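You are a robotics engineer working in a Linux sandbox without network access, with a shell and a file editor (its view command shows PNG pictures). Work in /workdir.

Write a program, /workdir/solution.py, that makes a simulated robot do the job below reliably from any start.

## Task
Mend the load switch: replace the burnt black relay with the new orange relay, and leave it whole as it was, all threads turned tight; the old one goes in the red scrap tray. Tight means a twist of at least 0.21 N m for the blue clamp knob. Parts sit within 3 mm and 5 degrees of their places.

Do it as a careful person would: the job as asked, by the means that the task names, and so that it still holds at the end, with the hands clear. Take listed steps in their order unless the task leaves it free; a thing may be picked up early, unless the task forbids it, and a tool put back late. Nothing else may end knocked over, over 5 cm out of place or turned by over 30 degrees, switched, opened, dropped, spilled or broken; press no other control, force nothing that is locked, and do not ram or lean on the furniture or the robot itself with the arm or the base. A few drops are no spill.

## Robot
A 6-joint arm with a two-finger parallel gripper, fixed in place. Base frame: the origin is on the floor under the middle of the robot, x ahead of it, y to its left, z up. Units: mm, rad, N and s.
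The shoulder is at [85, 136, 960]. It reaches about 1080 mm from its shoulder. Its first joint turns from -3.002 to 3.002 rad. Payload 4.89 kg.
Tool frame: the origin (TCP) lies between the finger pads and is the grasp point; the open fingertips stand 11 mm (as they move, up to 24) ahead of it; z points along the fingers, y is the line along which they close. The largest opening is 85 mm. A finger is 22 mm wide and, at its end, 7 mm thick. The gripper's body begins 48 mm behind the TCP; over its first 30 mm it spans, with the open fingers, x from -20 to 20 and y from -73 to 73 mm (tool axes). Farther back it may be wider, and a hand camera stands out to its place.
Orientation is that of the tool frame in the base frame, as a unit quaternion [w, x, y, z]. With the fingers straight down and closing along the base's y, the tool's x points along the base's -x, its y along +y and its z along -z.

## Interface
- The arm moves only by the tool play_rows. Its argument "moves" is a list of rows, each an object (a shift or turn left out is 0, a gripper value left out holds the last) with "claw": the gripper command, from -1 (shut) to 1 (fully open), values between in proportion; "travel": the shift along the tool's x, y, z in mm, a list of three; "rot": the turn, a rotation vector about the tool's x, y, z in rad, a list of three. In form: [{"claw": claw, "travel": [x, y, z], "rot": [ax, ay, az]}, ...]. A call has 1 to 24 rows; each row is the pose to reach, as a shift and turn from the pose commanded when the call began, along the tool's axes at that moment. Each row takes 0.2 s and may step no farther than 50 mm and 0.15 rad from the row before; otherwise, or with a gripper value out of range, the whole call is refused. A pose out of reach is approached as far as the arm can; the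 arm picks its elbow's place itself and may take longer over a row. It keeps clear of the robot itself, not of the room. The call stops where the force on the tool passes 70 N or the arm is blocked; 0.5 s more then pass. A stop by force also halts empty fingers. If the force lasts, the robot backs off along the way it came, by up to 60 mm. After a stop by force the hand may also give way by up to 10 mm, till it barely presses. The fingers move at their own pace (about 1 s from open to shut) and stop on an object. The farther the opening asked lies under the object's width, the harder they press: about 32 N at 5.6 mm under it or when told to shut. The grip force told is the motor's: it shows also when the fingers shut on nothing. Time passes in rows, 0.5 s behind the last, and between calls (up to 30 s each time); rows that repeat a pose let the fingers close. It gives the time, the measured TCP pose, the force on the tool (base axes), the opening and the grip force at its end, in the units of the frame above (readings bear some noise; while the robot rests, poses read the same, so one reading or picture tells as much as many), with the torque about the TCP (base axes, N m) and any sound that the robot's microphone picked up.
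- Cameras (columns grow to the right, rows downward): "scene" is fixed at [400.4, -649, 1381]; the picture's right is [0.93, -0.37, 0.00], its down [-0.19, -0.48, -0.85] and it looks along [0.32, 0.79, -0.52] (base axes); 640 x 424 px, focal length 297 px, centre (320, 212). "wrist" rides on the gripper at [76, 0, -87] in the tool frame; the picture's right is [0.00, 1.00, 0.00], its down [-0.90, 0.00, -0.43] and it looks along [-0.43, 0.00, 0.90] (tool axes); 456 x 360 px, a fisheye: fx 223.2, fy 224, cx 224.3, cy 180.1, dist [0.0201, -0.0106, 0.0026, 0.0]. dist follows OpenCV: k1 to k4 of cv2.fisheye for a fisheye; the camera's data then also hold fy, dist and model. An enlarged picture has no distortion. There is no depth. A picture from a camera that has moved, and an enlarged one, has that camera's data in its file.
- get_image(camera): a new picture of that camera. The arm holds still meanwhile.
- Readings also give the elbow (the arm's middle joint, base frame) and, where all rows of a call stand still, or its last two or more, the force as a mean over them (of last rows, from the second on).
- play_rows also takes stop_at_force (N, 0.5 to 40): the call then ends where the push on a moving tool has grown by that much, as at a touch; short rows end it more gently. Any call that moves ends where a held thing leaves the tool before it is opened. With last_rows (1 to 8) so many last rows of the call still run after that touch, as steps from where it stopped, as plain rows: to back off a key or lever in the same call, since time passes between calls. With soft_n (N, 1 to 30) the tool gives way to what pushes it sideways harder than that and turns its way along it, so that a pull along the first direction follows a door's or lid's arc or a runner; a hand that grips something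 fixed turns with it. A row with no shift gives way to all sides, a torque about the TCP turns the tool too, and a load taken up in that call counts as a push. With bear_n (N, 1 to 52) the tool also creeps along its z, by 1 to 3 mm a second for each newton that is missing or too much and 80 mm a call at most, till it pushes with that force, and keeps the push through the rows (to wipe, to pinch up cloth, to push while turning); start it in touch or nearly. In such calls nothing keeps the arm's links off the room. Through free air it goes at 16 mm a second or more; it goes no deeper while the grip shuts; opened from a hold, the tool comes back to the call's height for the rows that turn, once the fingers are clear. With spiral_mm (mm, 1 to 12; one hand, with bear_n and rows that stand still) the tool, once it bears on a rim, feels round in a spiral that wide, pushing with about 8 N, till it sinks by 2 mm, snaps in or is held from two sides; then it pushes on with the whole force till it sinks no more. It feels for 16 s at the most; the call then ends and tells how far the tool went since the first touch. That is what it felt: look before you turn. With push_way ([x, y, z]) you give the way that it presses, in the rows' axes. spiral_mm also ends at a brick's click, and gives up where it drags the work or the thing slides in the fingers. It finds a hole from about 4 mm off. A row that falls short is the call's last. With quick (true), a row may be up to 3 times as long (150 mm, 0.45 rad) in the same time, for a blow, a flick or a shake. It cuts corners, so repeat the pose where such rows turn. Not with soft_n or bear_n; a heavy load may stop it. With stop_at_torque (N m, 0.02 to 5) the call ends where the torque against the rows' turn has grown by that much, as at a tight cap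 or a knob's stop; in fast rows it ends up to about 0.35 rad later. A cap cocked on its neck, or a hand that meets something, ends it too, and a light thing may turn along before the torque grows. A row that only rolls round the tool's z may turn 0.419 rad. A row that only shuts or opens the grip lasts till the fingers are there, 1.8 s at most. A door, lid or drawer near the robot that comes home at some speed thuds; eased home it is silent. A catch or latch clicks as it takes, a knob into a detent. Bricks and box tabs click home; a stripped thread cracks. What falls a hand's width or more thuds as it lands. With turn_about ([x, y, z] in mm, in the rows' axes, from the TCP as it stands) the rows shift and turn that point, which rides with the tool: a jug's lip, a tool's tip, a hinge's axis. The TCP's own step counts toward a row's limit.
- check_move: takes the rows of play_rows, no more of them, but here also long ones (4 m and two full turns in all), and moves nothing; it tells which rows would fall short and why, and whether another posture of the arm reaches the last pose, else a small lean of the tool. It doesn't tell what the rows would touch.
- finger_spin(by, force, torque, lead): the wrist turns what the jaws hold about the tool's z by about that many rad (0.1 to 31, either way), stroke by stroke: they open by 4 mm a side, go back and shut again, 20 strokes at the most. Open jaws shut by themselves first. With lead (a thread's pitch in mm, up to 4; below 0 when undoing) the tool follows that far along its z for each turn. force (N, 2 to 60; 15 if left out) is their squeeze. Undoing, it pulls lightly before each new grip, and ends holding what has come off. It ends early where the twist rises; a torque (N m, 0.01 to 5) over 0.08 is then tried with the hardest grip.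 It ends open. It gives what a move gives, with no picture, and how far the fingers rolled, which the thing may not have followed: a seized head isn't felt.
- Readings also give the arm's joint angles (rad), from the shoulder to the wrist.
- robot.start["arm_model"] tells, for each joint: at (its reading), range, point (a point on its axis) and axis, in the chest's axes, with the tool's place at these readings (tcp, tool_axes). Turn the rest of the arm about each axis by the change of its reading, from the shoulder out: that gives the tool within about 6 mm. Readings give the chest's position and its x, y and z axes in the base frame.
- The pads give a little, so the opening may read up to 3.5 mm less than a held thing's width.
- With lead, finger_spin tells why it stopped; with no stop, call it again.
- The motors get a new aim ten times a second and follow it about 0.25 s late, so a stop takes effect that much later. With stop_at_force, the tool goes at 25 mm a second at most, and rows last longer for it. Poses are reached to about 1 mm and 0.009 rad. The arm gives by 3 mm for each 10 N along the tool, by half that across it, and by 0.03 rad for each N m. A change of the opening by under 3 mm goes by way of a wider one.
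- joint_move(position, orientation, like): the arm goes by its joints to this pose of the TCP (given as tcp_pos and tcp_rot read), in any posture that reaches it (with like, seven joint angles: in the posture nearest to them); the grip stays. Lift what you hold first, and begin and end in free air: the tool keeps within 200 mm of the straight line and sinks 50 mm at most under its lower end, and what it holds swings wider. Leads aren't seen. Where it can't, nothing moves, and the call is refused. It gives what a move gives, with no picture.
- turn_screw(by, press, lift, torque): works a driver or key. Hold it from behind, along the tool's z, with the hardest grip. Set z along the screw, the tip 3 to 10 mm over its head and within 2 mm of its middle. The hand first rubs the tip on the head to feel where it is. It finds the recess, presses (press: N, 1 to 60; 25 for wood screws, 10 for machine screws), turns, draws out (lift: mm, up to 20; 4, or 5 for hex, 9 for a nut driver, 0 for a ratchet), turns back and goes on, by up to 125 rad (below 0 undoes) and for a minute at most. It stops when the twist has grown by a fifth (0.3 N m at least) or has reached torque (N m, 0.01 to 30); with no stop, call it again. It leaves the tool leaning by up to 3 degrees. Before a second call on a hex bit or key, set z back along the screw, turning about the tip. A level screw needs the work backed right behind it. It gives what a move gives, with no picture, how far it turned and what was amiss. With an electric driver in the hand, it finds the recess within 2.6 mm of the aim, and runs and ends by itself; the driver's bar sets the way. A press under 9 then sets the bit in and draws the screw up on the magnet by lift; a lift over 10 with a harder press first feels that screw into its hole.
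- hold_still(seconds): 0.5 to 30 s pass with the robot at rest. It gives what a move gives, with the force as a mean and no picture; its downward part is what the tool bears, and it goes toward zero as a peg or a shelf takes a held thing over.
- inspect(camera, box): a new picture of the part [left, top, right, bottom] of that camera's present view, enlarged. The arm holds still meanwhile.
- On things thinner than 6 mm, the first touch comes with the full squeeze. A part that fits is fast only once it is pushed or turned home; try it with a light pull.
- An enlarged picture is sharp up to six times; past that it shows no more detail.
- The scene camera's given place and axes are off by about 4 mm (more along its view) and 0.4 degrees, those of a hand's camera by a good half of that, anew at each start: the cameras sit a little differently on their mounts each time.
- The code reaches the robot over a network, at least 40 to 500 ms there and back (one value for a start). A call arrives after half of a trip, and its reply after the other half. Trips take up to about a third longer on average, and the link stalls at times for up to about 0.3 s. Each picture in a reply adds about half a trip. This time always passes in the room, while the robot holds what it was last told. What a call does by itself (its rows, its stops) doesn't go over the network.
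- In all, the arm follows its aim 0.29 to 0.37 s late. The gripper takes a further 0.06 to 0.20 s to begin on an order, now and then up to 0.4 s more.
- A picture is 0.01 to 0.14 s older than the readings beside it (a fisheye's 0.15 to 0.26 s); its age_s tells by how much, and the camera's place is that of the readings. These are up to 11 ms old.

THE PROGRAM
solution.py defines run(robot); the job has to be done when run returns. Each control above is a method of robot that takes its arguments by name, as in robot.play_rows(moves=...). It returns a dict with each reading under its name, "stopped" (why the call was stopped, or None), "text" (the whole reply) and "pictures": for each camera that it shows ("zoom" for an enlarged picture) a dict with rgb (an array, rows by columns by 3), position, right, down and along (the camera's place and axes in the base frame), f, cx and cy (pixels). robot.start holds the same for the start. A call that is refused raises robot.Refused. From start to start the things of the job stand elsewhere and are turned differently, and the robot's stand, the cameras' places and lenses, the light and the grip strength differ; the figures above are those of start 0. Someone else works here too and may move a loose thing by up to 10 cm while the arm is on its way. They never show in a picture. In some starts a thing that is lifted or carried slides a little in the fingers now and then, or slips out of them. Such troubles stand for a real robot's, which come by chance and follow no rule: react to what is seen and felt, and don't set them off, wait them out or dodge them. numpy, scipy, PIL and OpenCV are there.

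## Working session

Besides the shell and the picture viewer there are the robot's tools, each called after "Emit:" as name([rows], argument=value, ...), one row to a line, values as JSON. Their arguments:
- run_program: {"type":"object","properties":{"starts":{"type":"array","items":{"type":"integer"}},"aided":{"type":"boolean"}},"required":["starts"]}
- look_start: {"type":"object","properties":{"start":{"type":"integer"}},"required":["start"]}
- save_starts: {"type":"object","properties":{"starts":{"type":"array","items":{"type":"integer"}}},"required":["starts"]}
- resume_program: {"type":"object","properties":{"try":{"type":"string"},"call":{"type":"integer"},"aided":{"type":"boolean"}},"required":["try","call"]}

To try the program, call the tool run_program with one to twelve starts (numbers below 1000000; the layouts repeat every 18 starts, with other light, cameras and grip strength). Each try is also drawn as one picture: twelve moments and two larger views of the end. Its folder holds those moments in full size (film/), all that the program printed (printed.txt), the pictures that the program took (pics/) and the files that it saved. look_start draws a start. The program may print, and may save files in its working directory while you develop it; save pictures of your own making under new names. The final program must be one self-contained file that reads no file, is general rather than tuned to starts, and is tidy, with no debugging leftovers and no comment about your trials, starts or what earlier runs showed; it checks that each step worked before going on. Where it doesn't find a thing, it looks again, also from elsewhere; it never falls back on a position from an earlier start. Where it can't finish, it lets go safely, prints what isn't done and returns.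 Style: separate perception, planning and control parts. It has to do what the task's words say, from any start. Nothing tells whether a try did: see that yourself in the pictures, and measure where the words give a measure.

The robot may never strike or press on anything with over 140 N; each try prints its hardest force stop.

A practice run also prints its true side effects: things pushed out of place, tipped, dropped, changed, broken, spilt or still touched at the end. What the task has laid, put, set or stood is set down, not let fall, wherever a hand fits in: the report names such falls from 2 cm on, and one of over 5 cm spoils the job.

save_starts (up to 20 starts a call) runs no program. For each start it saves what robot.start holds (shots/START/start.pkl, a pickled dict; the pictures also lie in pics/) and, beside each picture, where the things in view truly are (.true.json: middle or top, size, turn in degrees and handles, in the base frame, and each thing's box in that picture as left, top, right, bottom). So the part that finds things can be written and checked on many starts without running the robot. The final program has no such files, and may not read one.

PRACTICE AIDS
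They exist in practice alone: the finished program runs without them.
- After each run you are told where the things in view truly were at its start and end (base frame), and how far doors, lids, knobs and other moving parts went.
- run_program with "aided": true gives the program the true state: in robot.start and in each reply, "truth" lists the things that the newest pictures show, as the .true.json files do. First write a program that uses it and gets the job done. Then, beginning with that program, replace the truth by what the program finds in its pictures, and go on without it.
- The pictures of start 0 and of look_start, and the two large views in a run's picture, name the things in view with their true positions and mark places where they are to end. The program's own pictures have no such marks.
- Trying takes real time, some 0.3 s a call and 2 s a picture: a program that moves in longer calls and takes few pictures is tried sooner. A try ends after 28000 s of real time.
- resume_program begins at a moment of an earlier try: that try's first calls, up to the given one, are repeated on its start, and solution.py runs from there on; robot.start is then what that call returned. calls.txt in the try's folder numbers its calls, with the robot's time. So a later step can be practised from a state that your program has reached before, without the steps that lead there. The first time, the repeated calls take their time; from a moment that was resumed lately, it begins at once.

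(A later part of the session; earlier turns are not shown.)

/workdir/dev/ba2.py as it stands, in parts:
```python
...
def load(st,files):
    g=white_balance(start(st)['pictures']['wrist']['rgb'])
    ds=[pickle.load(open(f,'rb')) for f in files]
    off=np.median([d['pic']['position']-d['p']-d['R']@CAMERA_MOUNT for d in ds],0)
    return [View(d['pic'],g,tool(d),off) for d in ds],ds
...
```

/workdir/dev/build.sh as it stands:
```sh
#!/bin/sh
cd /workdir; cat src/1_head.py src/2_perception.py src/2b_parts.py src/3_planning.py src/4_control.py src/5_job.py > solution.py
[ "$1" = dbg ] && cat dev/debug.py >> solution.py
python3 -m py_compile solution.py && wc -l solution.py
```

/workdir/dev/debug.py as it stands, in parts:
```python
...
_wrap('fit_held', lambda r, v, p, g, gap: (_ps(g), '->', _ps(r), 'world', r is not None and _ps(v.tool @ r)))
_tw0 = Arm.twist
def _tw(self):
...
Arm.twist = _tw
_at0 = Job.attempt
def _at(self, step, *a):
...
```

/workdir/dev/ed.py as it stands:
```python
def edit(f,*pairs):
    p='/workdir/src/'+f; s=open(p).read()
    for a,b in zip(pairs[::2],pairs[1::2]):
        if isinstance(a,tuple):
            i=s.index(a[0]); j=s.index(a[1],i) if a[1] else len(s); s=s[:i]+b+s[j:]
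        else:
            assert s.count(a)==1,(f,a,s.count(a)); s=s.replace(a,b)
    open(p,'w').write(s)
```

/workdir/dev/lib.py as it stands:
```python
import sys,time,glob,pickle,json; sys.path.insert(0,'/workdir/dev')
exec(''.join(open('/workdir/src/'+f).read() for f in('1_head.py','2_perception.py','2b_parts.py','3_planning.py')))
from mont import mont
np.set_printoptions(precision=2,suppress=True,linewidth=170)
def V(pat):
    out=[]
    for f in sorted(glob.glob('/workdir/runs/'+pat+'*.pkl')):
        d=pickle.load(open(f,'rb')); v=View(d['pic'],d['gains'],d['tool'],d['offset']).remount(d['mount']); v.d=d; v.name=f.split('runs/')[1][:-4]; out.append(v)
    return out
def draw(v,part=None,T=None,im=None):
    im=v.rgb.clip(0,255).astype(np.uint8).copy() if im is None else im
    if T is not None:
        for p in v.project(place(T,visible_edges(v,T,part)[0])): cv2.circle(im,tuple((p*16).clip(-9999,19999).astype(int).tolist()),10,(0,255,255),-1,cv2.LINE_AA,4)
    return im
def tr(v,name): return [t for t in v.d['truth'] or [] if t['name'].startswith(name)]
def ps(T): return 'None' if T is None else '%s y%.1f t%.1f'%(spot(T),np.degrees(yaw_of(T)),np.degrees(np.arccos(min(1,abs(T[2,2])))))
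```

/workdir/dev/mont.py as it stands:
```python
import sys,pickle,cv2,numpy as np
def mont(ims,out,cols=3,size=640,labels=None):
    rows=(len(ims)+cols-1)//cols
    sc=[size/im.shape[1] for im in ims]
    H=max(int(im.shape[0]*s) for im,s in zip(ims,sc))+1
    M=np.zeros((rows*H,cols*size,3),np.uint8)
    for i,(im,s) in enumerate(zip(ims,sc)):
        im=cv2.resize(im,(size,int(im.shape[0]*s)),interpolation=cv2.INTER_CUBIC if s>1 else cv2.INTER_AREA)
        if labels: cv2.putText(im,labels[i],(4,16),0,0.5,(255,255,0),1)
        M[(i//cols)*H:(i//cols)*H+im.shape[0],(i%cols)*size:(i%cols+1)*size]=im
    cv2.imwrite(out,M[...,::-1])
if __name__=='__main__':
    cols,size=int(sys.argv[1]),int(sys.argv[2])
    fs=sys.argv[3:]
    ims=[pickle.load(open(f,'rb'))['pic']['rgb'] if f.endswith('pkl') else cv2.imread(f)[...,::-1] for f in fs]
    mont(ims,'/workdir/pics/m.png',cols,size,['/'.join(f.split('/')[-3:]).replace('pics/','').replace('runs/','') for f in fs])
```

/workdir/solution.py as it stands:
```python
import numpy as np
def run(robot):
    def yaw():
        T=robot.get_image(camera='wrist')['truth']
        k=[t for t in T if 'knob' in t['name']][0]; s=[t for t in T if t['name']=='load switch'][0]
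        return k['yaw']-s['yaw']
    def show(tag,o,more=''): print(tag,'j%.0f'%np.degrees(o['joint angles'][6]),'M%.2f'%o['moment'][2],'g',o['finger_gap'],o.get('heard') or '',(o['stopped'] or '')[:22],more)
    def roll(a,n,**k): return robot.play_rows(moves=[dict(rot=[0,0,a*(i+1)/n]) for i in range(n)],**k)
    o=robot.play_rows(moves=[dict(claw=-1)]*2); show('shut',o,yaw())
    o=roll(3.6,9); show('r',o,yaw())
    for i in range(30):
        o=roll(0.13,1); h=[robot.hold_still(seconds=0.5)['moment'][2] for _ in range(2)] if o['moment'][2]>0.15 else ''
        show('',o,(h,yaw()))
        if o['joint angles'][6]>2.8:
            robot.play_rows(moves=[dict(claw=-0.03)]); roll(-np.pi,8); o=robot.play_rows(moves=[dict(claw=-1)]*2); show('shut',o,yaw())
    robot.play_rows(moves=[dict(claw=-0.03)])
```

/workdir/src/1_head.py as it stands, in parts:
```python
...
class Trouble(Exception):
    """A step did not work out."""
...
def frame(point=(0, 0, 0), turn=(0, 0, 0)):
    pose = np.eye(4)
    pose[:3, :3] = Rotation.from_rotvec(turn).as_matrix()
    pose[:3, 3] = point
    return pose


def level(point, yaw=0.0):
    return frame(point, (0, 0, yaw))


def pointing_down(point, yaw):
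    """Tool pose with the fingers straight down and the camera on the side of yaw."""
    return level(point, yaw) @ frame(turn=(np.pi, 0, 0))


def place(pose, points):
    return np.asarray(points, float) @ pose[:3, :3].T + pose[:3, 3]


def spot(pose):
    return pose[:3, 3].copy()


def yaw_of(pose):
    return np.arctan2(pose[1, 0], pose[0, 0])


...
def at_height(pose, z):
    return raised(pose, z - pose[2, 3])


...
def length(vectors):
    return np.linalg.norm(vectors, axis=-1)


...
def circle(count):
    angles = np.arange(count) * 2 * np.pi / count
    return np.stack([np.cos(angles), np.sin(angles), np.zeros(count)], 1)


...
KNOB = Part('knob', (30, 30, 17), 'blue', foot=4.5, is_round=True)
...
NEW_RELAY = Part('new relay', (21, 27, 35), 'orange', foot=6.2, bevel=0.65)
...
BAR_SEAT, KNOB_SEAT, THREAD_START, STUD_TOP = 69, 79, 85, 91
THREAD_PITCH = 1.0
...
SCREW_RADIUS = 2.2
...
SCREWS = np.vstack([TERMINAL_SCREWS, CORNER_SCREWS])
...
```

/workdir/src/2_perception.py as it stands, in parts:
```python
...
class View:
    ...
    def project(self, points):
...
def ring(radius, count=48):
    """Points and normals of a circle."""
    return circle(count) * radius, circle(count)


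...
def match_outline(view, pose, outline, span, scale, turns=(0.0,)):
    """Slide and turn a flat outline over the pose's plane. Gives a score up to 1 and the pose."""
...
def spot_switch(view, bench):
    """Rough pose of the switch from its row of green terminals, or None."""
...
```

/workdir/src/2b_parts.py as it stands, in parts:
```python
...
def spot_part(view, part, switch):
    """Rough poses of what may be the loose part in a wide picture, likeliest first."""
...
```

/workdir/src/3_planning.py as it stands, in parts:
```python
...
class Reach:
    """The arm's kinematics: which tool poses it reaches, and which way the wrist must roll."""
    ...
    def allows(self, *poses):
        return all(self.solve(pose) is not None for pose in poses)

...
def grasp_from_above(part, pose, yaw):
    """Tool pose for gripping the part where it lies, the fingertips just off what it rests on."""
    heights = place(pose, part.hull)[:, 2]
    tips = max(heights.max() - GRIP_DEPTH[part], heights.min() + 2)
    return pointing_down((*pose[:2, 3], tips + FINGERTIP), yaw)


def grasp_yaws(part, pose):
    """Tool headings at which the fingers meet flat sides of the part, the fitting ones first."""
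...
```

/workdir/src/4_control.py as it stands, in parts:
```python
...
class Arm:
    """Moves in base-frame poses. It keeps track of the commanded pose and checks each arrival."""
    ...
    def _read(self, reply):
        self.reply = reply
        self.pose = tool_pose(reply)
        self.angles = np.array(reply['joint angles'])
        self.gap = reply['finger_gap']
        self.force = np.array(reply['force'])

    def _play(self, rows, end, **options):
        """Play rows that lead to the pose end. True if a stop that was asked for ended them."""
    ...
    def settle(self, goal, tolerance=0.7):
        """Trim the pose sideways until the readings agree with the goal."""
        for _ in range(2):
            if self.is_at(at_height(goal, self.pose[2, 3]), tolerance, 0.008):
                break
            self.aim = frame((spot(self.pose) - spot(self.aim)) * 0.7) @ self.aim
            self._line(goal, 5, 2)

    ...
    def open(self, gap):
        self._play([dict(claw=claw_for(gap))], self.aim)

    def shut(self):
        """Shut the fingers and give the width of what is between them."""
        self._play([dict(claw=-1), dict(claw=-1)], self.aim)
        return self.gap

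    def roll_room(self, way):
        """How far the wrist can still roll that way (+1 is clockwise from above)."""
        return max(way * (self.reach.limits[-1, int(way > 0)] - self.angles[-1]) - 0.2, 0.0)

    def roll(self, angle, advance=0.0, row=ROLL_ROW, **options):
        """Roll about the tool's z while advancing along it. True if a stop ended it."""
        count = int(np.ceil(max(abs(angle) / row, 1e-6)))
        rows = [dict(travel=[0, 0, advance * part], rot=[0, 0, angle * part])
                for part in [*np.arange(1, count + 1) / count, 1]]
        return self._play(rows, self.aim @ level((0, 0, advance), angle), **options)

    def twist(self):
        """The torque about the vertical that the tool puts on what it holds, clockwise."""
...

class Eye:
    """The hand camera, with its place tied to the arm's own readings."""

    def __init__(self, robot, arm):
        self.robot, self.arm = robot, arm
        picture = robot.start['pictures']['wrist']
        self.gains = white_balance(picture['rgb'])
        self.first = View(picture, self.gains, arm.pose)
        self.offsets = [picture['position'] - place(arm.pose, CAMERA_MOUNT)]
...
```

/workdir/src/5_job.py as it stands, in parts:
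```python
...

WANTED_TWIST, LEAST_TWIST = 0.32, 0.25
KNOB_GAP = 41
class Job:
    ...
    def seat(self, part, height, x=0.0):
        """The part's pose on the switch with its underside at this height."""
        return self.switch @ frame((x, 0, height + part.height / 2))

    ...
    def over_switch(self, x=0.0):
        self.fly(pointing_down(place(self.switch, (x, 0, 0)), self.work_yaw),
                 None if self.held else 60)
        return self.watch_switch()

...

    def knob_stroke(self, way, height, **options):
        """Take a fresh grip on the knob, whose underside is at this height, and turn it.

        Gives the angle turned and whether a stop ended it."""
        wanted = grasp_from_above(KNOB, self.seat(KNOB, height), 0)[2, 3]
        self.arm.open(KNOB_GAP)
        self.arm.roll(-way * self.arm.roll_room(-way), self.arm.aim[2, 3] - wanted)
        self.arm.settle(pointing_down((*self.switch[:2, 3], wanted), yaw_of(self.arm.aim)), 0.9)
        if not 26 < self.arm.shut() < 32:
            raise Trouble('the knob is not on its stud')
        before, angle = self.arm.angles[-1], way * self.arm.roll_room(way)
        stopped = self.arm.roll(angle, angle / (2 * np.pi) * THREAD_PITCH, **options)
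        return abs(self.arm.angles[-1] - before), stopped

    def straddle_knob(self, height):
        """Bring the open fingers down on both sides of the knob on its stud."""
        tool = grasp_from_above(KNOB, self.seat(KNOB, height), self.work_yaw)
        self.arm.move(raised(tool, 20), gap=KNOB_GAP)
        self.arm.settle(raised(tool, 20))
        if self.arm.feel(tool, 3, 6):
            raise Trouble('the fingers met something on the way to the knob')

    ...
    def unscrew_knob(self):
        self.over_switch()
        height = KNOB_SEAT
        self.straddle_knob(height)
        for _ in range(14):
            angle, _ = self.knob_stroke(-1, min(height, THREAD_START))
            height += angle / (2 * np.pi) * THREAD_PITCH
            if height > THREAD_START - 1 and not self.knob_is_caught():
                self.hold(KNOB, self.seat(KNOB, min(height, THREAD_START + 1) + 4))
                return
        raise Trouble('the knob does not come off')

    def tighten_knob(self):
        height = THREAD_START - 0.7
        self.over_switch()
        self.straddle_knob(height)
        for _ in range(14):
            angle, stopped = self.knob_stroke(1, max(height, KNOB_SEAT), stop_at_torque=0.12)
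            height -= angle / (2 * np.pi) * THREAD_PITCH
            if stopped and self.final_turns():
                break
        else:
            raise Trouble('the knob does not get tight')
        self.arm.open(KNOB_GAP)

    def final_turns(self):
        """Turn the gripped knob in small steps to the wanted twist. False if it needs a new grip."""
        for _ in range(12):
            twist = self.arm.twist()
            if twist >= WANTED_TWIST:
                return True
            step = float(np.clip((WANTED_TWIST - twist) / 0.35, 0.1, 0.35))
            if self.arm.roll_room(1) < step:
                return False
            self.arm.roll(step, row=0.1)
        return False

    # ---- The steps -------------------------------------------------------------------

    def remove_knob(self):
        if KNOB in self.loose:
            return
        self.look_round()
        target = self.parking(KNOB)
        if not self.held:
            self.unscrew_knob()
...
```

```bash
cd /workdir
cat > /tmp/e.py <<'EOF'
exec(open('/workdir/dev/ed.py').read())
edit('4_control.py',
("    def roll(self, angle","class Eye"),'''    def roll(self, angle, advance=0.0, **options):
        """Roll about the tool's z while advancing along it. True if a stop ended it."""
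        count = int(np.ceil(max(abs(angle) / self.ROLL_ROW, 1e-6)))
        rows = [dict(travel=[0, 0, advance * part], rot=[0, 0, angle * part])
                for part in np.arange(1, count + 1) / count]
        return self._play(rows + rows[-1:] * (count > 1), self.aim @ level((0, 0, advance), angle),
                          **options)


''',
"""        self.force = np.array(reply['force'])
""","""        self.force = np.array(reply['force'])
        self.twist = reply['moment'][2]
""")
edit('5_job.py',
"WANTED_TWIST, LEAST_TWIST = 0.32, 0.25","WANTED_TWIST, TWIST_STEP = 0.35, 0.13",
("    def knob_stroke(","    def straddle_knob"),'''    def regrip_knob(self, way, height):
        """Take a fresh grip on the knob, whose underside is at this height, to turn it that way."""
        wanted = grasp_from_above(KNOB, self.seat(KNOB, height), 0)[2, 3]
        self.arm.open(KNOB_GAP)
        self.arm.roll(-way * self.arm.roll_room(-way), self.arm.aim[2, 3] - wanted)
        self.arm.settle(pointing_down((*self.switch[:2, 3], wanted), yaw_of(self.arm.aim)), 0.9)
        if not 26 < self.arm.shut() < 32:
            raise Trouble('the knob is not on its stud')

    def spin_knob(self, way, **options):
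        """Turn the knob as far as the wrist goes. Gives how far it sank and whether it stopped."""
        before, angle = self.arm.angles[-1], way * self.arm.roll_room(way)
        stopped = self.arm.roll(angle, angle / (2 * np.pi) * THREAD_PITCH, **options)
        return (self.arm.angles[-1] - before) / (2 * np.pi) * THREAD_PITCH, stopped

''',
"""            angle, _ = self.knob_stroke(-1, min(height, THREAD_START))
            height += angle / (2 * np.pi) * THREAD_PITCH
""","""            self.regrip_knob(-1, min(height, THREAD_START))
            height -= self.spin_knob(-1)[0]
""",
("    def tighten_knob(","    # ---- The steps"),'''    def tighten_knob(self):
        """Spin the knob down until it resists, then go on in small steps to the wanted twist."""
        height, twists = THREAD_START - 0.7, [0.0] * 3
        self.over_switch()
        self.straddle_knob(height)
        for _ in range(12):
            self.regrip_knob(1, max(height, KNOB_SEAT))
            if max(twists[-3:]) < 0.12:
                height -= self.spin_knob(1, stop_at_torque=0.12)[0]
            while self.arm.roll_room(1) > TWIST_STEP:
                self.arm.roll(TWIST_STEP)
                twists.append(self.arm.twist)
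                if np.mean(twists[-3:]) >= WANTED_TWIST:
                    self.arm.open(KNOB_GAP)
                    print(f'The knob is tight with {np.mean(twists[-3:]):.2f} N m.')
                    return
        raise Trouble('the knob does not get tight')

''')
s=open('/workdir/dev/debug.py').read()
s=s.replace(s[s.index('_tw0 = Arm.twist'):s.index('_at0 = Job')],'')
open('/workdir/dev/debug.py','w').write(s)
EOF
python3 /tmp/e.py; dev/build.sh dbg
```

```text
1478 solution.py
```

Emit:
run_program(starts=[2,3,8,10,11,13,15], aided=true)

```text
start 2: the program ran to its end; ended at 62 s after 38 calls; force stops 0; side effects: none; picture: runs/016_start2/film.png
truly, at the start (base frame, mm): clamp bar middle [668.0, 485.0, 874.0], turned -45.0 degrees; orange relay middle [628.0, 524.0, 852.0], turned -45.0 degrees; orange relay middle [652.0, 501.0, 852.0], turned -45.0 degrees; orange relay middle [458.0, 575.0, 817.0], turned 54.0 degrees; orange relay middle [708.0, 445.0, 852.0], turned -45.0 degrees; blue clamp knob middle [668.0, 485.0, 887.0], turned -45.0 degrees; burnt black relay middle [684.0, 468.0, 852.0], turned -45.0 degrees; red scrap tray top [831.0, 322.0, 804.0], turned -45.0 degrees
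truly, at the end (base frame, mm): clamp bar middle [668.0, 485.0, 874.0], turned -45.0 degrees; orange relay middle [628.0, 524.0, 852.0], turned -45.0 degrees; orange relay middle [652.0, 501.0, 852.0], turned -45.0 degrees; orange relay middle [458.0, 575.0, 817.0], turned 54.0 degrees; orange relay middle [708.0, 445.0, 852.0], turned -45.0 degrees; blue clamp knob middle [668.0, 485.0, 887.0], turned -45.0 degrees; burnt black relay middle [684.0, 468.0, 852.0], turned -45.0 degrees; red scrap tray top [831.0, 322.0, 804.0], turned -45.0 degrees; load switch middle [668.0, 485.0, 845.0], turned -45.0 degrees; spare radio module with the yellow sticker middle [716.0, 625.0, 807.0], turned -48.0 degrees; tester contact arm middle [852.0, 561.0, 834.0], turned to -40.0 degrees (shut -40.0, open 0.0); spare radio module with the orange sticker middle [751.0, 656.0, 807.0], turned -44.0 degrees; black module tray middle [749.0, 658.0, 804.0], turned -45.0 degrees; coin cell tester middle [862.0, 538.0, 811.0], turned -45.0 degrees; red scrap tray middle [831.0, 322.0, 805.0], turned -45.0 degrees; blue spares tray middle [512.0, 640.0, 805.0], turned -45.0 degrees
truly, parts that move: tester contact arm turns from -40 (shut) to 0 (open) degrees: -40 at the start, -40 to -40 on the way, -40 at the end
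find_switch: too few of the switch's screws are seen
find_switch: too few of the switch's screws are seen
find_switch: too few of the switch's screws are seen
Not done: find switch, remove knob, remove bar, scrap burnt relay, fit new relay, fit bar, fit knob, tighten knob
END t 61.2 calls 19 pics 16

start 3: the program ran to its end; ended at 454 s after 209 calls; force stops 0; side effects: none; picture: runs/016_start3/film.png
truly, at the start (base frame, mm): clamp bar middle [633.0, 590.0, 874.0], turned -45.0 degrees; orange relay middle [593.0, 630.0, 852.0], turned -45.0 degrees; orange relay middle [617.0, 607.0, 852.0], turned -45.0 degrees; orange relay middle [359.0, 717.0, 817.0], turned 128.0 degrees; orange relay middle [672.0, 551.0, 852.0], turned -45.0 degrees; blue clamp knob middle [633.0, 590.0, 887.0], turned -45.0 degrees; burnt black relay middle [649.0, 574.0, 852.0], turned -45.0 degrees; red scrap tray top [795.0, 428.0, 804.0], turned -45.0 degrees
truly, at the end (base frame, mm): clamp bar middle [634.0, 591.0, 874.0], turned -46.0 degrees; orange relay middle [595.0, 631.0, 852.0], turned -46.0 degrees; orange relay middle [618.0, 607.0, 852.0], turned -46.0 degrees; orange relay middle [650.0, 574.0, 852.0], turned 134.0 degrees; orange relay middle [672.0, 551.0, 852.0], turned -46.0 degrees; blue clamp knob middle [634.0, 591.0, 887.0], turned -31.0 degrees; burnt black relay middle [794.0, 433.0, 821.0], turned -45.0 degrees; red scrap tray top [795.0, 428.0, 804.0], turned -45.0 degrees; load switch middle [634.0, 591.0, 845.0], turned -46.0 degrees; spare radio module with the yellow sticker middle [681.0, 730.0, 807.0], turned -48.0 degrees; tester contact arm middle [817.0, 667.0, 834.0], turned to -40.0 degrees (shut -40.0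, open 0.0); spare radio module with the orange sticker middle [716.0, 762.0, 807.0], turned -44.0 degrees; black module tray middle [714.0, 764.0, 804.0], turned -45.0 degrees; coin cell tester middle [827.0, 643.0, 811.0], turned -45.0 degrees; blue spares tray middle [477.0, 746.0, 805.0], turned -45.0 degrees; red scrap tray middle [795.0, 428.0, 805.0], turned -45.0 degrees
truly, parts that move: START key slides from 0 (shut) to 2 (open) mm: -0 at the start, -0 to -0 on the way, -0 at the end; tester contact arm turns from -40 (shut) to 0 (open) degrees: -40 at the start, -40 to -40 on the way, -40 at the end; jig turn catch turns from 0 (shut) to 90 (open) degrees: 90 at the start, 90 to 90 on the way, 90 at the end
The knob is tight with 0.43 N m.
END t 453.1 calls 184 pics 24

start 8: the program ran to its end; ended at 203 s after 94 calls; force stops 0; side effects: none; picture: runs/016_start8/film.png
truly, at the start (base frame, mm): clamp bar middle [598.0, 555.0, 874.0], turned -45.0 degrees; orange relay middle [558.0, 595.0, 852.0], turned -45.0 degrees; orange relay middle [581.0, 571.0, 852.0], turned -45.0 degrees; orange relay middle [462.0, 807.0, 817.0], turned -96.0 degrees; orange relay middle [637.0, 515.0, 852.0], turned -45.0 degrees; blue clamp knob middle [598.0, 555.0, 887.0], turned -45.0 degrees; burnt black relay middle [614.0, 539.0, 852.0], turned -45.0 degrees; red scrap tray top [760.0, 392.0, 804.0], turned -45.0 degrees; blue spares tray middle [442.0, 711.0, 805.0], turned -45.0 degrees
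truly, at the end (base frame, mm): clamp bar middle [532.0, 467.0, 805.0], turned -45.0 degrees; orange relay middle [558.0, 595.0, 852.0], turned -45.0 degrees; orange relay middle [581.0, 571.0, 852.0], turned -45.0 degrees; orange relay middle [462.0, 807.0, 817.0], turned -96.0 degrees; orange relay middle [637.0, 515.0, 852.0], turned -45.0 degrees; blue clamp knob middle [445.0, 572.0, 808.0], turned 23.0 degrees; burnt black relay middle [760.0, 396.0, 821.0], turned -46.0 degrees; red scrap tray top [760.0, 392.0, 804.0], turned -45.0 degrees; load switch middle [597.0, 555.0, 845.0], turned -45.0 degrees; spare radio module with the yellow sticker middle [646.0, 695.0, 807.0], turned -48.0 degrees; tester contact arm middle [782.0, 632.0, 834.0], turned to -40.0 degrees (shut -40.0, open 0.0); spare radio module with the orange sticker middle [681.0, 726.0, 807.0], turned -44.0 degrees; black module tray middle [679.0, 728.0, 804.0], turned -45.0 degrees; coin cell tester middle [792.0, 608.0, 811.0], turned -45.0 degrees; blue spares tray middle [442.0, 711.0, 805.0], turned -45.0 degrees; red scrap tray middle [760.0, 392.0, 805.0], turned -45.0 degrees
truly, parts that move: START key slides from 0 (shut) to 2 (open) mm: -0 at the start, -0 to -0 on the way, -0 at the end; tester contact arm turns from -40 (shut) to 0 (open) degrees: -40 at the start, -40 to -40 on the way, -40 at the end
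fit_new_relay: the fingers cannot get at the new relay
fit_new_relay: the fingers cannot get at the new relay
fit_new_relay: the fingers cannot get at the new relay
Not done: fit new relay, fit bar, fit knob, tighten knob
END t 202.8 calls 79 pics 14

start 10: the program ran to its end; ended at 188 s after 99 calls; force stops 0; side effects: none; picture: runs/016_start10/film.png
truly, at the start (base frame, mm): clamp bar middle [739.0, 555.0, 874.0], turned -45.0 degrees; orange relay middle [699.0, 595.0, 852.0], turned -45.0 degrees; orange relay middle [722.0, 572.0, 852.0], turned -45.0 degrees; orange relay middle [641.0, 776.0, 817.0], turned 34.0 degrees; orange relay middle [778.0, 516.0, 852.0], turned -45.0 degrees; blue clamp knob middle [739.0, 555.0, 887.0], turned -45.0 degrees; burnt black relay middle [755.0, 539.0, 852.0], turned -45.0 degrees; red scrap tray top [901.0, 393.0, 804.0], turned -45.0 degrees
truly, at the end (base frame, mm): clamp bar middle [671.0, 475.0, 805.0], turned -45.0 degrees; orange relay middle [699.0, 595.0, 852.0], turned -45.0 degrees; orange relay middle [722.0, 572.0, 852.0], turned -45.0 degrees; orange relay middle [641.0, 776.0, 817.0], turned 34.0 degrees; orange relay middle [778.0, 516.0, 852.0], turned -45.0 degrees; blue clamp knob middle [584.0, 580.0, 808.0], turned 22.0 degrees; burnt black relay middle [852.0, 399.0, 821.0], turned -45.0 degrees; red scrap tray top [901.0, 393.0, 804.0], turned -45.0 degrees; load switch middle [739.0, 555.0, 845.0], turned -45.0 degrees; spare radio module with the yellow sticker middle [787.0, 695.0, 807.0], turned -48.0 degrees; tester contact arm middle [923.0, 632.0, 834.0], turned to -40.0 degrees (shut -40.0, open 0.0); spare radio module with the orange sticker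 middle [822.0, 727.0, 807.0], turned -44.0 degrees; black module tray middle [820.0, 729.0, 804.0], turned -45.0 degrees; coin cell tester middle [933.0, 608.0, 811.0], turned -45.0 degrees; blue spares tray middle [583.0, 711.0, 805.0], turned -45.0 degrees; red scrap tray middle [901.0, 393.0, 805.0], turned -45.0 degrees
truly, parts that move: START key slides from 0 (shut) to 2 (open) mm: -0 at the start, -0 to -0 on the way, -0 at the end; tester contact arm turns from -40 (shut) to 0 (open) degrees: -40 at the start, -40 to -40 on the way, -40 at the end
fit_new_relay: the fingers cannot get at the new relay
fit_new_relay: the fingers cannot get at the new relay
fit_new_relay: the fingers cannot get at the new relay
Not done: fit new relay, fit bar, fit knob, tighten knob
END t 187.5 calls 84 pics 14

start 11: the program ran to its end; ended at 367 s after 191 calls; force stops 0; side effects: none; picture: runs/016_start11/film.png
truly, at the start (base frame, mm): clamp bar middle [562.0, 591.0, 874.0], turned -45.0 degrees; orange relay middle [522.0, 630.0, 852.0], turned -45.0 degrees; orange relay middle [546.0, 607.0, 852.0], turned -45.0 degrees; orange relay middle [440.0, 646.0, 817.0], turned 26.0 degrees; orange relay middle [602.0, 551.0, 852.0], turned -45.0 degrees; blue clamp knob middle [562.0, 591.0, 887.0], turned -45.0 degrees; burnt black relay middle [578.0, 574.0, 852.0], turned -45.0 degrees; red scrap tray top [725.0, 428.0, 804.0], turned -45.0 degrees
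truly, at the end (base frame, mm): clamp bar middle [562.0, 590.0, 874.0], turned -45.0 degrees; orange relay middle [522.0, 630.0, 852.0], turned -45.0 degrees; orange relay middle [546.0, 607.0, 852.0], turned -45.0 degrees; orange relay middle [578.0, 574.0, 852.0], turned 135.0 degrees; orange relay middle [601.0, 551.0, 852.0], turned -45.0 degrees; blue clamp knob middle [562.0, 591.0, 887.0], turned -27.0 degrees; burnt black relay middle [726.0, 429.0, 821.0], turned -44.0 degrees; red scrap tray top [725.0, 428.0, 804.0], turned -45.0 degrees; load switch middle [562.0, 591.0, 845.0], turned -45.0 degrees; spare radio module with the yellow sticker middle [610.0, 731.0, 807.0], turned -48.0 degrees; tester contact arm middle [746.0, 667.0, 834.0], turned to -40.0 degrees (shut -40.0, open 0.0); spare radio module with the orange sticker middle [645.0, 762.0, 807.0], turned -44.0 degrees; black module tray middle [643.0, 764.0, 804.0], turned -45.0 degrees; coin cell tester middle [756.0, 644.0, 811.0], turned -45.0 degrees; blue spares tray middle [406.0, 746.0, 805.0], turned -45.0 degrees; red scrap tray middle [725.0, 428.0, 805.0], turned -45.0 degrees
truly, parts that move: tester contact arm turns from -40 (shut) to 0 (open) degrees: -40 at the start, -40 to -40 on the way, -40 at the end; jig turn catch turns from 0 (shut) to 90 (open) degrees: 90 at the start, 90 to 90 on the way, 90 at the end
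The knob is tight with 0.38 N m.
END t 367.1 calls 166 pics 24

start 13: the program ran to its end; ended at 202 s after 98 calls; force stops 0; side effects: none; picture: runs/016_start13/film.png
truly, at the start (base frame, mm): clamp bar middle [562.0, 591.0, 874.0], turned -45.0 degrees; orange relay middle [522.0, 630.0, 852.0], turned -45.0 degrees; orange relay middle [546.0, 607.0, 852.0], turned -45.0 degrees; orange relay middle [490.0, 788.0, 821.0], turned -2.0 degrees; orange relay middle [602.0, 551.0, 852.0], turned -45.0 degrees; blue clamp knob middle [562.0, 591.0, 887.0], turned -45.0 degrees; burnt black relay middle [578.0, 574.0, 852.0], turned -45.0 degrees; red scrap tray top [725.0, 428.0, 804.0], turned -45.0 degrees; load switch middle [562.0, 591.0, 845.0], turned -45.0 degrees; red scrap tray middle [725.0, 428.0, 805.0], turned -45.0 degrees
truly, at the end (base frame, mm): clamp bar middle [494.0, 512.0, 805.0], turned -45.0 degrees; orange relay middle [522.0, 630.0, 852.0], turned -45.0 degrees; orange relay middle [546.0, 607.0, 852.0], turned -45.0 degrees; orange relay middle [490.0, 788.0, 821.0], turned -2.0 degrees; orange relay middle [602.0, 551.0, 852.0], turned -45.0 degrees; blue clamp knob middle [406.0, 615.0, 808.0], turned 21.0 degrees; burnt black relay middle [727.0, 430.0, 821.0], turned -45.0 degrees; red scrap tray top [725.0, 428.0, 804.0], turned -45.0 degrees; load switch middle [562.0, 591.0, 845.0], turned -45.0 degrees; spare radio module with the yellow sticker middle [610.0, 731.0, 807.0], turned -48.0 degrees; tester contact arm middle [746.0, 667.0, 834.0], turned to -40.0 degrees (shut -40.0, open 0.0); spare radio module with the orange sticker middle [645.0, 762.0, 807.0], turned -44.0 degrees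; black module tray middle [643.0, 764.0, 804.0], turned -45.0 degrees; coin cell tester middle [756.0, 644.0, 811.0], turned -45.0 degrees; red scrap tray middle [725.0, 428.0, 805.0], turned -45.0 degrees; spare radio module with the blue sticker middle [681.0, 793.0, 807.0], turned -40.0 degrees
truly, parts that move: START key slides from 0 (shut) to 2 (open) mm: -0 at the start, -0 to -0 on the way, -0 at the end; tester contact arm turns from -40 (shut) to 0 (open) degrees: -40 at the start, -40 to -40 on the way, -40 at the end
fit_new_relay: the fingers cannot get at the new relay
fit_new_relay: the fingers cannot get at the new relay
fit_new_relay: the fingers cannot get at the new relay
Not done: fit new relay, fit bar, fit knob, tighten knob
END t 201.7 calls 83 pics 14

start 15: the program ran to its end; ended at 205 s after 95 calls; force stops 0; side effects: none; picture: runs/016_start15/film.png
truly, at the start (base frame, mm): clamp bar middle [704.0, 590.0, 874.0], turned -45.0 degrees; orange relay middle [664.0, 630.0, 852.0], turned -45.0 degrees; orange relay middle [687.0, 607.0, 852.0], turned -45.0 degrees; orange relay middle [463.0, 797.0, 817.0], turned -9.0 degrees; burnt black relay middle [720.0, 574.0, 852.0], turned -45.0 degrees; red scrap tray top [866.0, 428.0, 804.0], turned -45.0 degrees
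truly, at the end (base frame, mm): clamp bar middle [642.0, 495.0, 805.0], turned -45.0 degrees; orange relay middle [664.0, 630.0, 852.0], turned -45.0 degrees; orange relay middle [687.0, 607.0, 852.0], turned -45.0 degrees; orange relay middle [463.0, 797.0, 817.0], turned -9.0 degrees; orange relay middle [743.0, 551.0, 852.0], turned -45.0 degrees; burnt black relay middle [834.0, 434.0, 821.0], turned -45.0 degrees; red scrap tray top [866.0, 428.0, 804.0], turned -45.0 degrees; load switch middle [704.0, 590.0, 845.0], turned -45.0 degrees; spare radio module with the yellow sticker middle [752.0, 730.0, 807.0], turned -48.0 degrees; tester contact arm middle [888.0, 667.0, 834.0], turned to -40.0 degrees (shut -40.0, open 0.0); spare radio module with the orange sticker middle [787.0, 762.0, 807.0], turned -44.0 degrees; black module tray middle [785.0, 764.0, 804.0], turned -45.0 degrees; coin cell tester middle [898.0, 643.0, 811.0], turned -45.0 degrees; blue spares tray middle [548.0, 746.0, 805.0], turned -45.0 degrees; red scrap tray middle [866.0, 428.0, 805.0], turned -45.0 degrees; spare radio module with the blue sticker middle [822.0, 793.0, 807.0], turned -40.0 degrees
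truly, parts that move: jig clamp turns from 0 (shut) to 105 (open) degrees: 105 at the start, 105 to 105 on the way, 105 at the end; tester contact arm turns from -40 (shut) to 0 (open) degrees: -40 at the start, -40 to -40 on the way, -40 at the end; START key slides from 0 (shut) to 2 (open) mm: -0 at the start, -0 to -0 on the way, -0 at the end
fit_new_relay: the fingers cannot get at the new relay
fit_new_relay: the fingers cannot get at the new relay
fit_new_relay: the fingers cannot get at the new relay
Not done: fit new relay, fit bar, fit knob, tighten knob
END t 204.4 calls 80 pics 14
```

```bash
cd /workdir; for s in 8 10 13 15; do echo "-- $s"; sed -n '/== fit_new_relay/,$p' runs/016_start$s/log.txt | cut -c1-150 | head -6; done
cat > dev/t5.py <<'EOF'
exec(open('/workdir/dev/lib.py').read())
for s in (8,10,13,15):
    start=pickle.load(open(f'shots/{s}/start.pkl','rb')); R=Reach(start)
    for v in V(f'016_start{s}/v*survey')[1:]:
        for p in spot_part(v,NEW_RELAY,v.d['switch']):
            print(s,v.name,ps(p),[t['centre'] for t in tr(v,'orange') if t['centre'][2]<830])
            for g in grasp_yaws(NEW_RELAY,p):
                for y in g:
                    t=grasp_from_above(NEW_RELAY,p,y)
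                    print('    ',round(np.degrees(y)),[R.allows(at_height(t,z)) for z in (t[2,3],880,900,920,944)], round(length(spot(t)[:2]-(60,0))))
EOF
python3 dev/t5.py
```

```text
-- 8
== fit_new_relay
   195.0 back_off>open n1 [228.8   2.6  41.9] y-46 e [-0.  0. -0.] F [ 0.4  1.4 -0.9] M0.04 g 50.6   
   196.9 rise>move n5 [228.3   2.3 127.2] y-46 e [-0.5  0.4  0.3] F [-1.2  0.   0.7] M-0.01 g 50.6   
   198.5 back_off>open n1 [228.3   2.3 127.1] y-46 e [-0.5  0.4  0.4] F [ 0.1 -0.1  0.6] M0.00 g 63.0   
   200.0 back_off>open n1 [228.3   2.3 127.1] y-46 e [-0.5  0.4  0.4] F [ 0.6 -0.2  0.6] M0.02 g 74.6   
   202.8 fly>move n9 [ -0.8  -2.  127. ] y-45 e [-0.8  2.   0.5] F [-0.2 -0.2  0.3] M-0.01 g 59.7   
-- 10
== fit_new_relay
   180.5 back_off>open n1 [190.6 -30.   43. ] y-45 e [-0.  0.  0.] F [ 0.7 -0.3  0.9] M-0.01 g 50.7   
   182.2 rise>move n5 [189.8 -29.6 127.1] y-45 e [-0.8 -0.4  0.4] F [ 0.  -0.5  0.7] M-0.01 g 50.7   
   183.7 back_off>open n1 [190.  -29.8 127.1] y-45 e [-0.6 -0.2  0.4] F [-0.2  0.4 -1.2] M-0.01 g 62.8   
   185.2 back_off>open n1 [189.9 -29.7 127.1] y-45 e [-0.7 -0.3  0.4] F [-1.  -0.2  0.1] M0.01 g 74.7   
   187.5 fly>move n8 [ -0.8  -0.1 127.2] y-45 e [-0.8  0.1  0.3] F [-0.2  0.1  0. ] M0.02 g 59.8   
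-- 13
== fit_new_relay
   194.2 back_off>open n1 [229.6   2.5  45.3] y-45 e [ 0. -0.  0.] F [-0.2  0.7  0.5] M0.04 g 50.7   
   196.1 rise>move n5 [229.6   2.4 127.3] y-45 e [0.  0.1 0.2] F [0.8 0.1 0.3] M0.00 g 50.7   
   197.4 back_off>open n1 [229.6   2.4 127.2] y-45 e [0.  0.1 0.3] F [ 0.2  0.1 -0.1] M-0.03 g 62.9   
   199.0 back_off>open n1 [229.6   2.4 127.2] y-45 e [0.  0.1 0.3] F [-0.2 -0.2 -1. ] M-0.03 g 74.8   
   201.7 fly>move n9 [ -0.1   0.  128.3] y-45 e [-0.1 -0.  -0.8] F [-1.4 -0.1 -0.4] M0.03 g 59.7   
-- 15
== fit_new_relay
   197.2 back_off>open n1 [202.4 -18.3  41.6] y-45 e [-0.1  0.1  0.1] F [-0.1  0.   0.3] M0.01 g 50.8   
   199.1 rise>move n5 [202.5 -17.  126.6] y-45 e [ 0.  -1.3  0.9] F [0.  0.3 0.1] M-0.02 g 50.8   
   200.5 back_off>open n1 [202.5 -17.  126.4] y-45 e [ 0.  -1.3  1.1] F [-0.9 -0.2  0.3] M-0.02 g 62.8   
   201.8 back_off>open n1 [202.5 -17.  126.4] y-45 e [ 0.  -1.3  1.1] F [-0.6  1.  -0.5] M-0.02 g 74.8   
   204.4 fly>move n8 [ -0.1  -0.7 128.3] y-45 e [-0.1  0.7 -0.8] F [ 0.5 -0.1 -0.3] M-0.02 g 59.6   
8 016_start8/v006_survey [462.46 802.45 818.07] y84.0 t0.0 [[462.0, 807.0, 817.0]]
     84 [True, True, True, False, False] 898
     264 [True, True, True, False, False] 898
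     -6 [True, True, True, False, False] 898
     174 [True, True, True, False, False] 898
8 016_start8/v009_survey [462.58 801.88 818.07] y84.0 t0.0 [[462.0, 807.0, 817.0]]
     84 [True, True, True, False, False] 897
     264 [True, True, True, False, False] 897
     -6 [True, True, True, False, False] 897
     174 [True, True, True, False, False] 897
10 016_start10/v006_survey [641.13 773.49 817.39] y48.0 t0.0 [[641.0, 776.0, 817.0]]
     48 [False, False, False, False, False] 967
     228 [False, False, False, False, False] 967
     -42 [False, False, False, False, False] 967
     138 [False, False, False, False, False] 967
10 016_start10/v009_survey [640.91 773.78 817.39] y48.0 t0.0 [[641.0, 776.0, 817.0]]
     48 [False, False, False, False, False] 968
     228 [False, False, False, False, False] 968
     -42 [False, False, False, False, False] 968
     138 [False, False, False, False, False] 968
13 016_start13/v006_survey [489.47 801.7  813.1 ] y0.0 t90.0 [[490.0, 788.0, 821.0]]
     -90 [True, False, False, False, False] 909
     90 [True, False, False, False, False] 909
13 016_start13/v006_survey [1605.47  419.59  813.1 ] y96.0 t90.0 [[490.0, 788.0, 821.0]]
     6 [False, False, False, False, False] 1601
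     186 [False, False, False, False, False] 1601
13 016_start13/v009_survey [489.31 801.9  813.1 ] y0.0 t90.0 [[490.0, 788.0, 821.0]]
     -90 [True, False, False, False, False] 910
     90 [True, False, False, False, False] 910
13 016_start13/v009_survey [1616.03  416.1   810.1 ] y84.0 t90.0 [[490.0, 788.0, 821.0]]
     84 [False, False, False, False, False] 1611
     264 [False, False, False, False, False] 1611
15 016_start15/v006_survey [462.73 796.32 817.39] y168.0 t0.0 [[463.0, 797.0, 817.0]]
     -192 [True, True, True, True, False] 892
     -12 [True, True, True, True, False] 892
     78 [True, True, True, True, False] 892
     258 [True, True, True, True, False] 892
15 016_start15/v009_survey [462.6  796.59 817.39] y168.0 t0.0 [[463.0, 797.0, 817.0]]
     -192 [True, True, True, True, False] 893
     -12 [True, True, True, True, False] 893
     78 [True, True, True, True, False] 893
     258 [True, True, True, True, False] 893
```

```bash
cd /workdir && cat > dev/t6.py <<'EOF'
exec(open('/workdir/dev/lib.py').read())
from PIL import Image
vs=V('016_start2/v00')[:5]; ims=[]
g=spot_switch(vs[0],800); print(ps(g)); g2=spot_switch(vs[1],800); print(ps(g2))
g=g2 if g2 is not None else g
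for v in vs:
    im=v.rgb.clip(0,255).astype(np.uint8).copy()
    for p in v.project(place(g,SCREWS)): cv2.circle(im,tuple(p.astype(int).tolist()),7,(0,255,255),1)
    ims.append(cv2.resize(im,(456,int(456*im.shape[0]/im.shape[1])))); print(v.name,im.shape,[round(match_outline(v,g@frame(s),ring(SCREW_RADIUS,96),7,8)[0],2) for s in SCREWS])
h=max(i.shape[0] for i in ims); ims=[np.pad(i,((0,h-i.shape[0]),(0,0),(0,0))) for i in ims]
Image.fromarray(np.vstack([np.hstack(ims[:3]),np.hstack(ims[3:]+[ims[0]*0])])).save('pics/m.png')
EOF
python3 dev/t6.py
```

```text
[669.49 479.5  800.  ] y-45.1 t0.0
[663.94 481.33 800.  ] y-45.0 t0.0
016_start2/v001_survey (360, 456, 3) [0.29, 0.21, 0.27, 0.35, 0.43, 0.17, 0.63, 0.09]
016_start2/v002_find_switch (456, 456, 3) [0.79, 0.72, 0.8, 0.8, 0.8, 0.64, 0.87, 0.4]
016_start2/v003_find_switch (456, 456, 3) [0.69, 0.72, 0.77, 0.65, 0.79, 0.43, 0.85, 0.29]
016_start2/v004_find_switch (456, 456, 3) [0.28, 0.27, 0.31, 0.3, 0.34, 0.17, 0.25, 0.11]
016_start2/v005_find_switch (456, 456, 3) [0.21, 0.26, 0.28, 0.32, 0.35, 0.15, 0.15, 0.12]
```

View /workdir/pics/m.png

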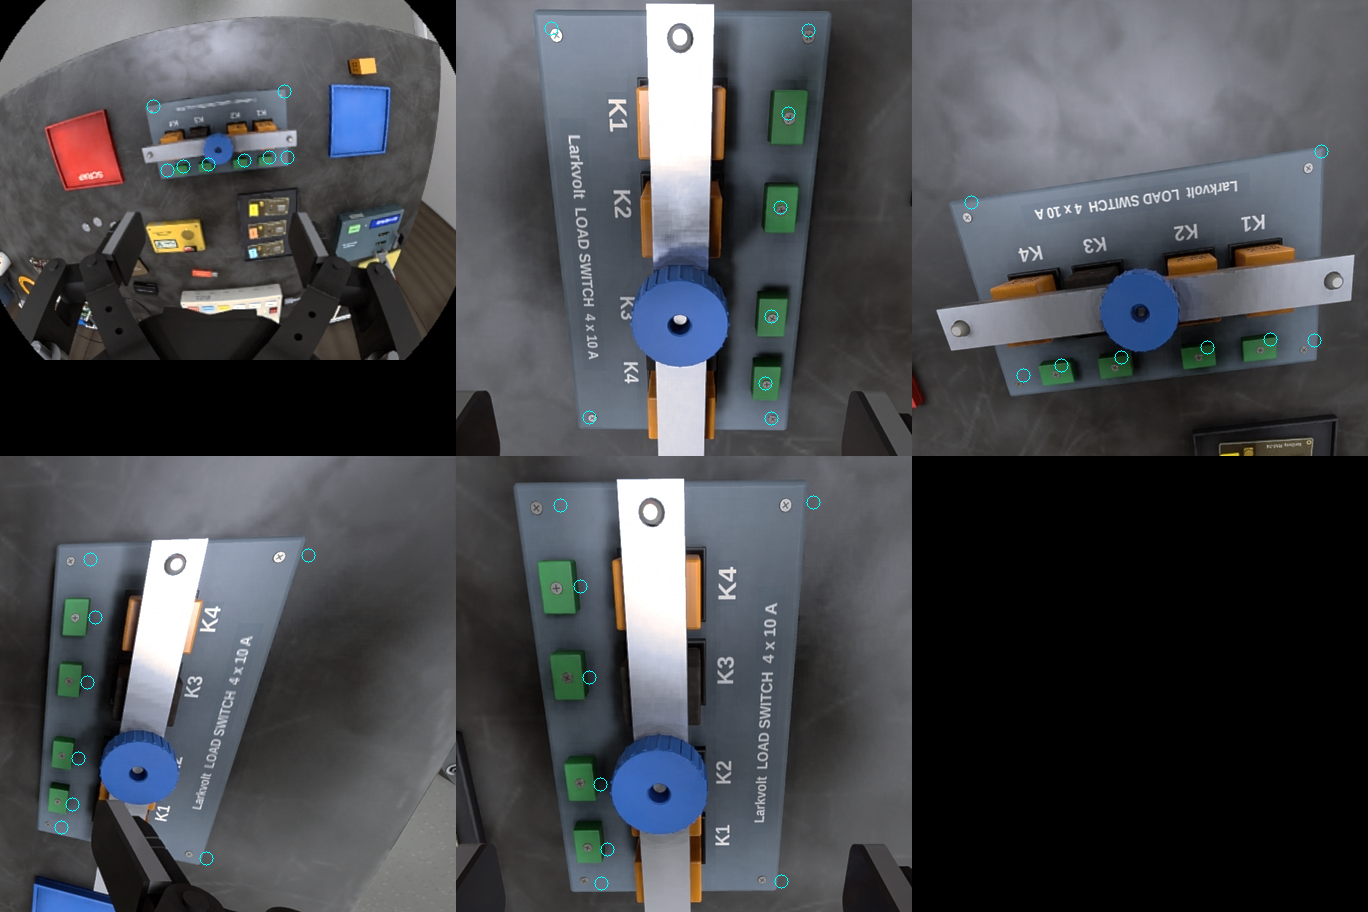

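```bash
cd /workdir && cat > dev/t6.py <<'EOF'
exec(open('/workdir/dev/lib.py').read())
from PIL import Image
ims=[]
for s in (8,10,13,15):
    v=V(f'016_start{s}/v009')[0]
    im=v.rgb.clip(0,255).astype(np.uint8)
    ims.append(cv2.resize(im[40:300,176:456],None,fx=2.4,fy=2.4,interpolation=cv2.INTER_CUBIC))
Image.fromarray(np.vstack([np.hstack(ims[:2]),np.hstack(ims[2:])])).save('pics/m.png')
EOF
python3 dev/t6.py; grep -h fit_held runs/01[46]_*/log.txt | cut -c14-110
```

```text
('[-0.5  0.  18.1] y60.8 t0.3', '->', '[ 0.   0.3 18.6] y60.8 t0.8', 'world', '[478.2 546.1 911. 
('[-0.4  0.  20.5] y0.3 t0.2', '->', '[-0.2 -0.1 20.3] y0.3 t0.4', 'world', '[567.5 443.9 911.3] 
('[-0.4  0.  20.7] y180.0 t0.1', '->', '[-1.5 -0.1 21.8] y-179.8 t1.6', 'world', '[646.2 504.3 92
('[ 0.5  0.  22.1] y-0.2 t0.3', '->', '[ 0.4  0.1 21.5] y0.1 t0.6', 'world', '[631.1 519.4 910.4]
('[ 0.4  0.  18.5] y-132.8 t0.4', '->', '[-0.3 -0.  19.8] y-132.8 t0.7', 'world', '[632.7 521.4 9
('[-0.2  0.  19.1] y62.0 t0.3', '->', '[ 0.1  0.1 19. ] y62.1 t0.9', 'world', '[526.8 618.  912.4
('[ 0.4  0.  19.9] y0.2 t0.3', '->', '[ 0.6 -0.1 19.1] y0.1 t0.5', 'world', '[685.5 461.4 909.2] 
('[ 0.1  0.  21.2] y-179.7 t0.4', '->', '[-1.1  0.  22.8] y-179.8 t1.7', 'world', '[717.7 575.2 9
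('[-0.5  0.  19.9] y0.0 t0.1', '->', '[-0.5  0.  19.7] y-0.1 t0.5', 'world', '[703.1 591.9 909.2]
('[ 0.   0.  18.2] y-134.2 t0.6', '->', '[-0.5  0.1 19.9] y-134.1 t0.5', 'world', '[703.1 590.4 9
('[-0.1  0.  19. ] y68.5 t0.0', '->', '[ 0.2 -0.  19.7] y68.4 t0.5', 'world', '[407.8 604.8 913.6
('[-1.1  0.  22.1] y0.5 t0.3', '->', '[-1.  -0.1 21.7] y0.3 t0.8', 'world', '[498.1 502.1 910.7] 
('[ 2.2  0.  20.8] y-179.9 t0.1', '->', '[ 1.8  0.2 20.6] y-179.7 t1.8', 'world', '[581.2 574.2 9
('[ 0.   0.  21.2] y-0.1 t0.5', '->', '[-0.3 -0.1 20.8] y0.0 t0.7', 'world', '[561.7 590.7 911.5]
('[-0.4  0.  19.3] y-159.1 t0.3', '->', '[-0.9  0.1 20.2] y-159.1 t0.5', 'world', '[563.6 588.5 9
('[-0.  0. 18.] y59.3 t0.2', '->', '[-0.7  0.  16.8] y59.3 t0.7', 'world', '[583.1 582.  913.4] y
('[ 0.4  0.  19.8] y0.5 t0.2', '->', '[ 0.5  0.  19.6] y0.3 t0.5', 'world', '[670.8 475.  909.4] 
('[ 0.1  0.  17.8] y68.2 t0.3', '->', '[ 0.3  0.6 18.6] y68.2 t0.6', 'world', '[376.4 621.6 911.9
('[ 0.7  0.  20.5] y-0.2 t0.0', '->', '[ 0.9  0.3 20.2] y-0.1 t0.5', 'world', '[489.6 519.2 908.1
('[-0.1  0.  21. ] y179.6 t0.5', '->', '[-0.7  0.6 21. ] y179.9 t0.6', 'world', '[576.5 574.5 921
('[-0.7  0.  21.7] y0.4 t0.4', '->', '[-0.5  0.6 21.6] y0.2 t0.7', 'world', '[559.3 589.1 910.2] 
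('[ 0.7  0.  18.6] y-123.7 t0.2', '->', '[-0.4  0.6 20.3] y-123.7 t0.6', 'world', '[560.3 589.7 9
('[-0.   0.  18.7] y68.2 t0.3', '->', '[-0.2 -0.2 18.9] y68.1 t0.6', 'world', '[405.3 615.6 911.5
('[-0.6  0.  21.9] y0.4 t0.4', '->', '[-0.7 -0.4 21.5] y0.2 t0.8', 'world', '[493.3 511.4 910.2] 
('[-0.6  0.  18.4] y61.7 t0.2', '->', '[-0.4 -0.  16.3] y61.7 t1.0', 'world', '[556.4 602.5 914.5
('[ 0.1  0.  20.1] y-0.1 t0.5', '->', '[-0.3 -0.1 19.7] y-0.0 t0.4', 'world', '[640.4 494.5 910.1
('[ 0.3  0.  18.7] y65.1 t0.2', '->', '[ 0.8  0.  19.1] y65.1 t0.6', 'world', '[471.9 599.5 913.6
('[-1.4  0.  20.6] y-0.2 t0.2', '->', '[-1.7  0.  20.1] y-0.1 t0.4', 'world', '[574.2 507.2 908.4
('[ 1.2  0.  19.8] y179.6 t0.4', '->', '[ 0.8  0.3 19.7] y-179.9 t0.1', 'world', '[648.8 574.7 92
('[ 1.  0. 21.] y-0.2 t0.4', '->', '[ 0.5  0.1 21. ] y0.1 t0.7', 'world', '[633.9 589.9 908.3] y-
('[-0.8  0.  19.5] y-133.9 t0.2', '->', '[-1.3  0.1 20.4] y-133.9 t0.5', 'world', '[632.8 591.8 9
('[-0.2  0.  18.5] y64.2 t0.3', '->', '[ 0.   0.3 19.7] y64.3 t0.7', 'world', '[444.  571.  912.6
('[-0.3  0.  20.4] y0.0 t0.3', '->', '[-0.4 -0.1 20.8] y0.0 t0.9', 'world', '[532.3 466.8 909.6] 
```

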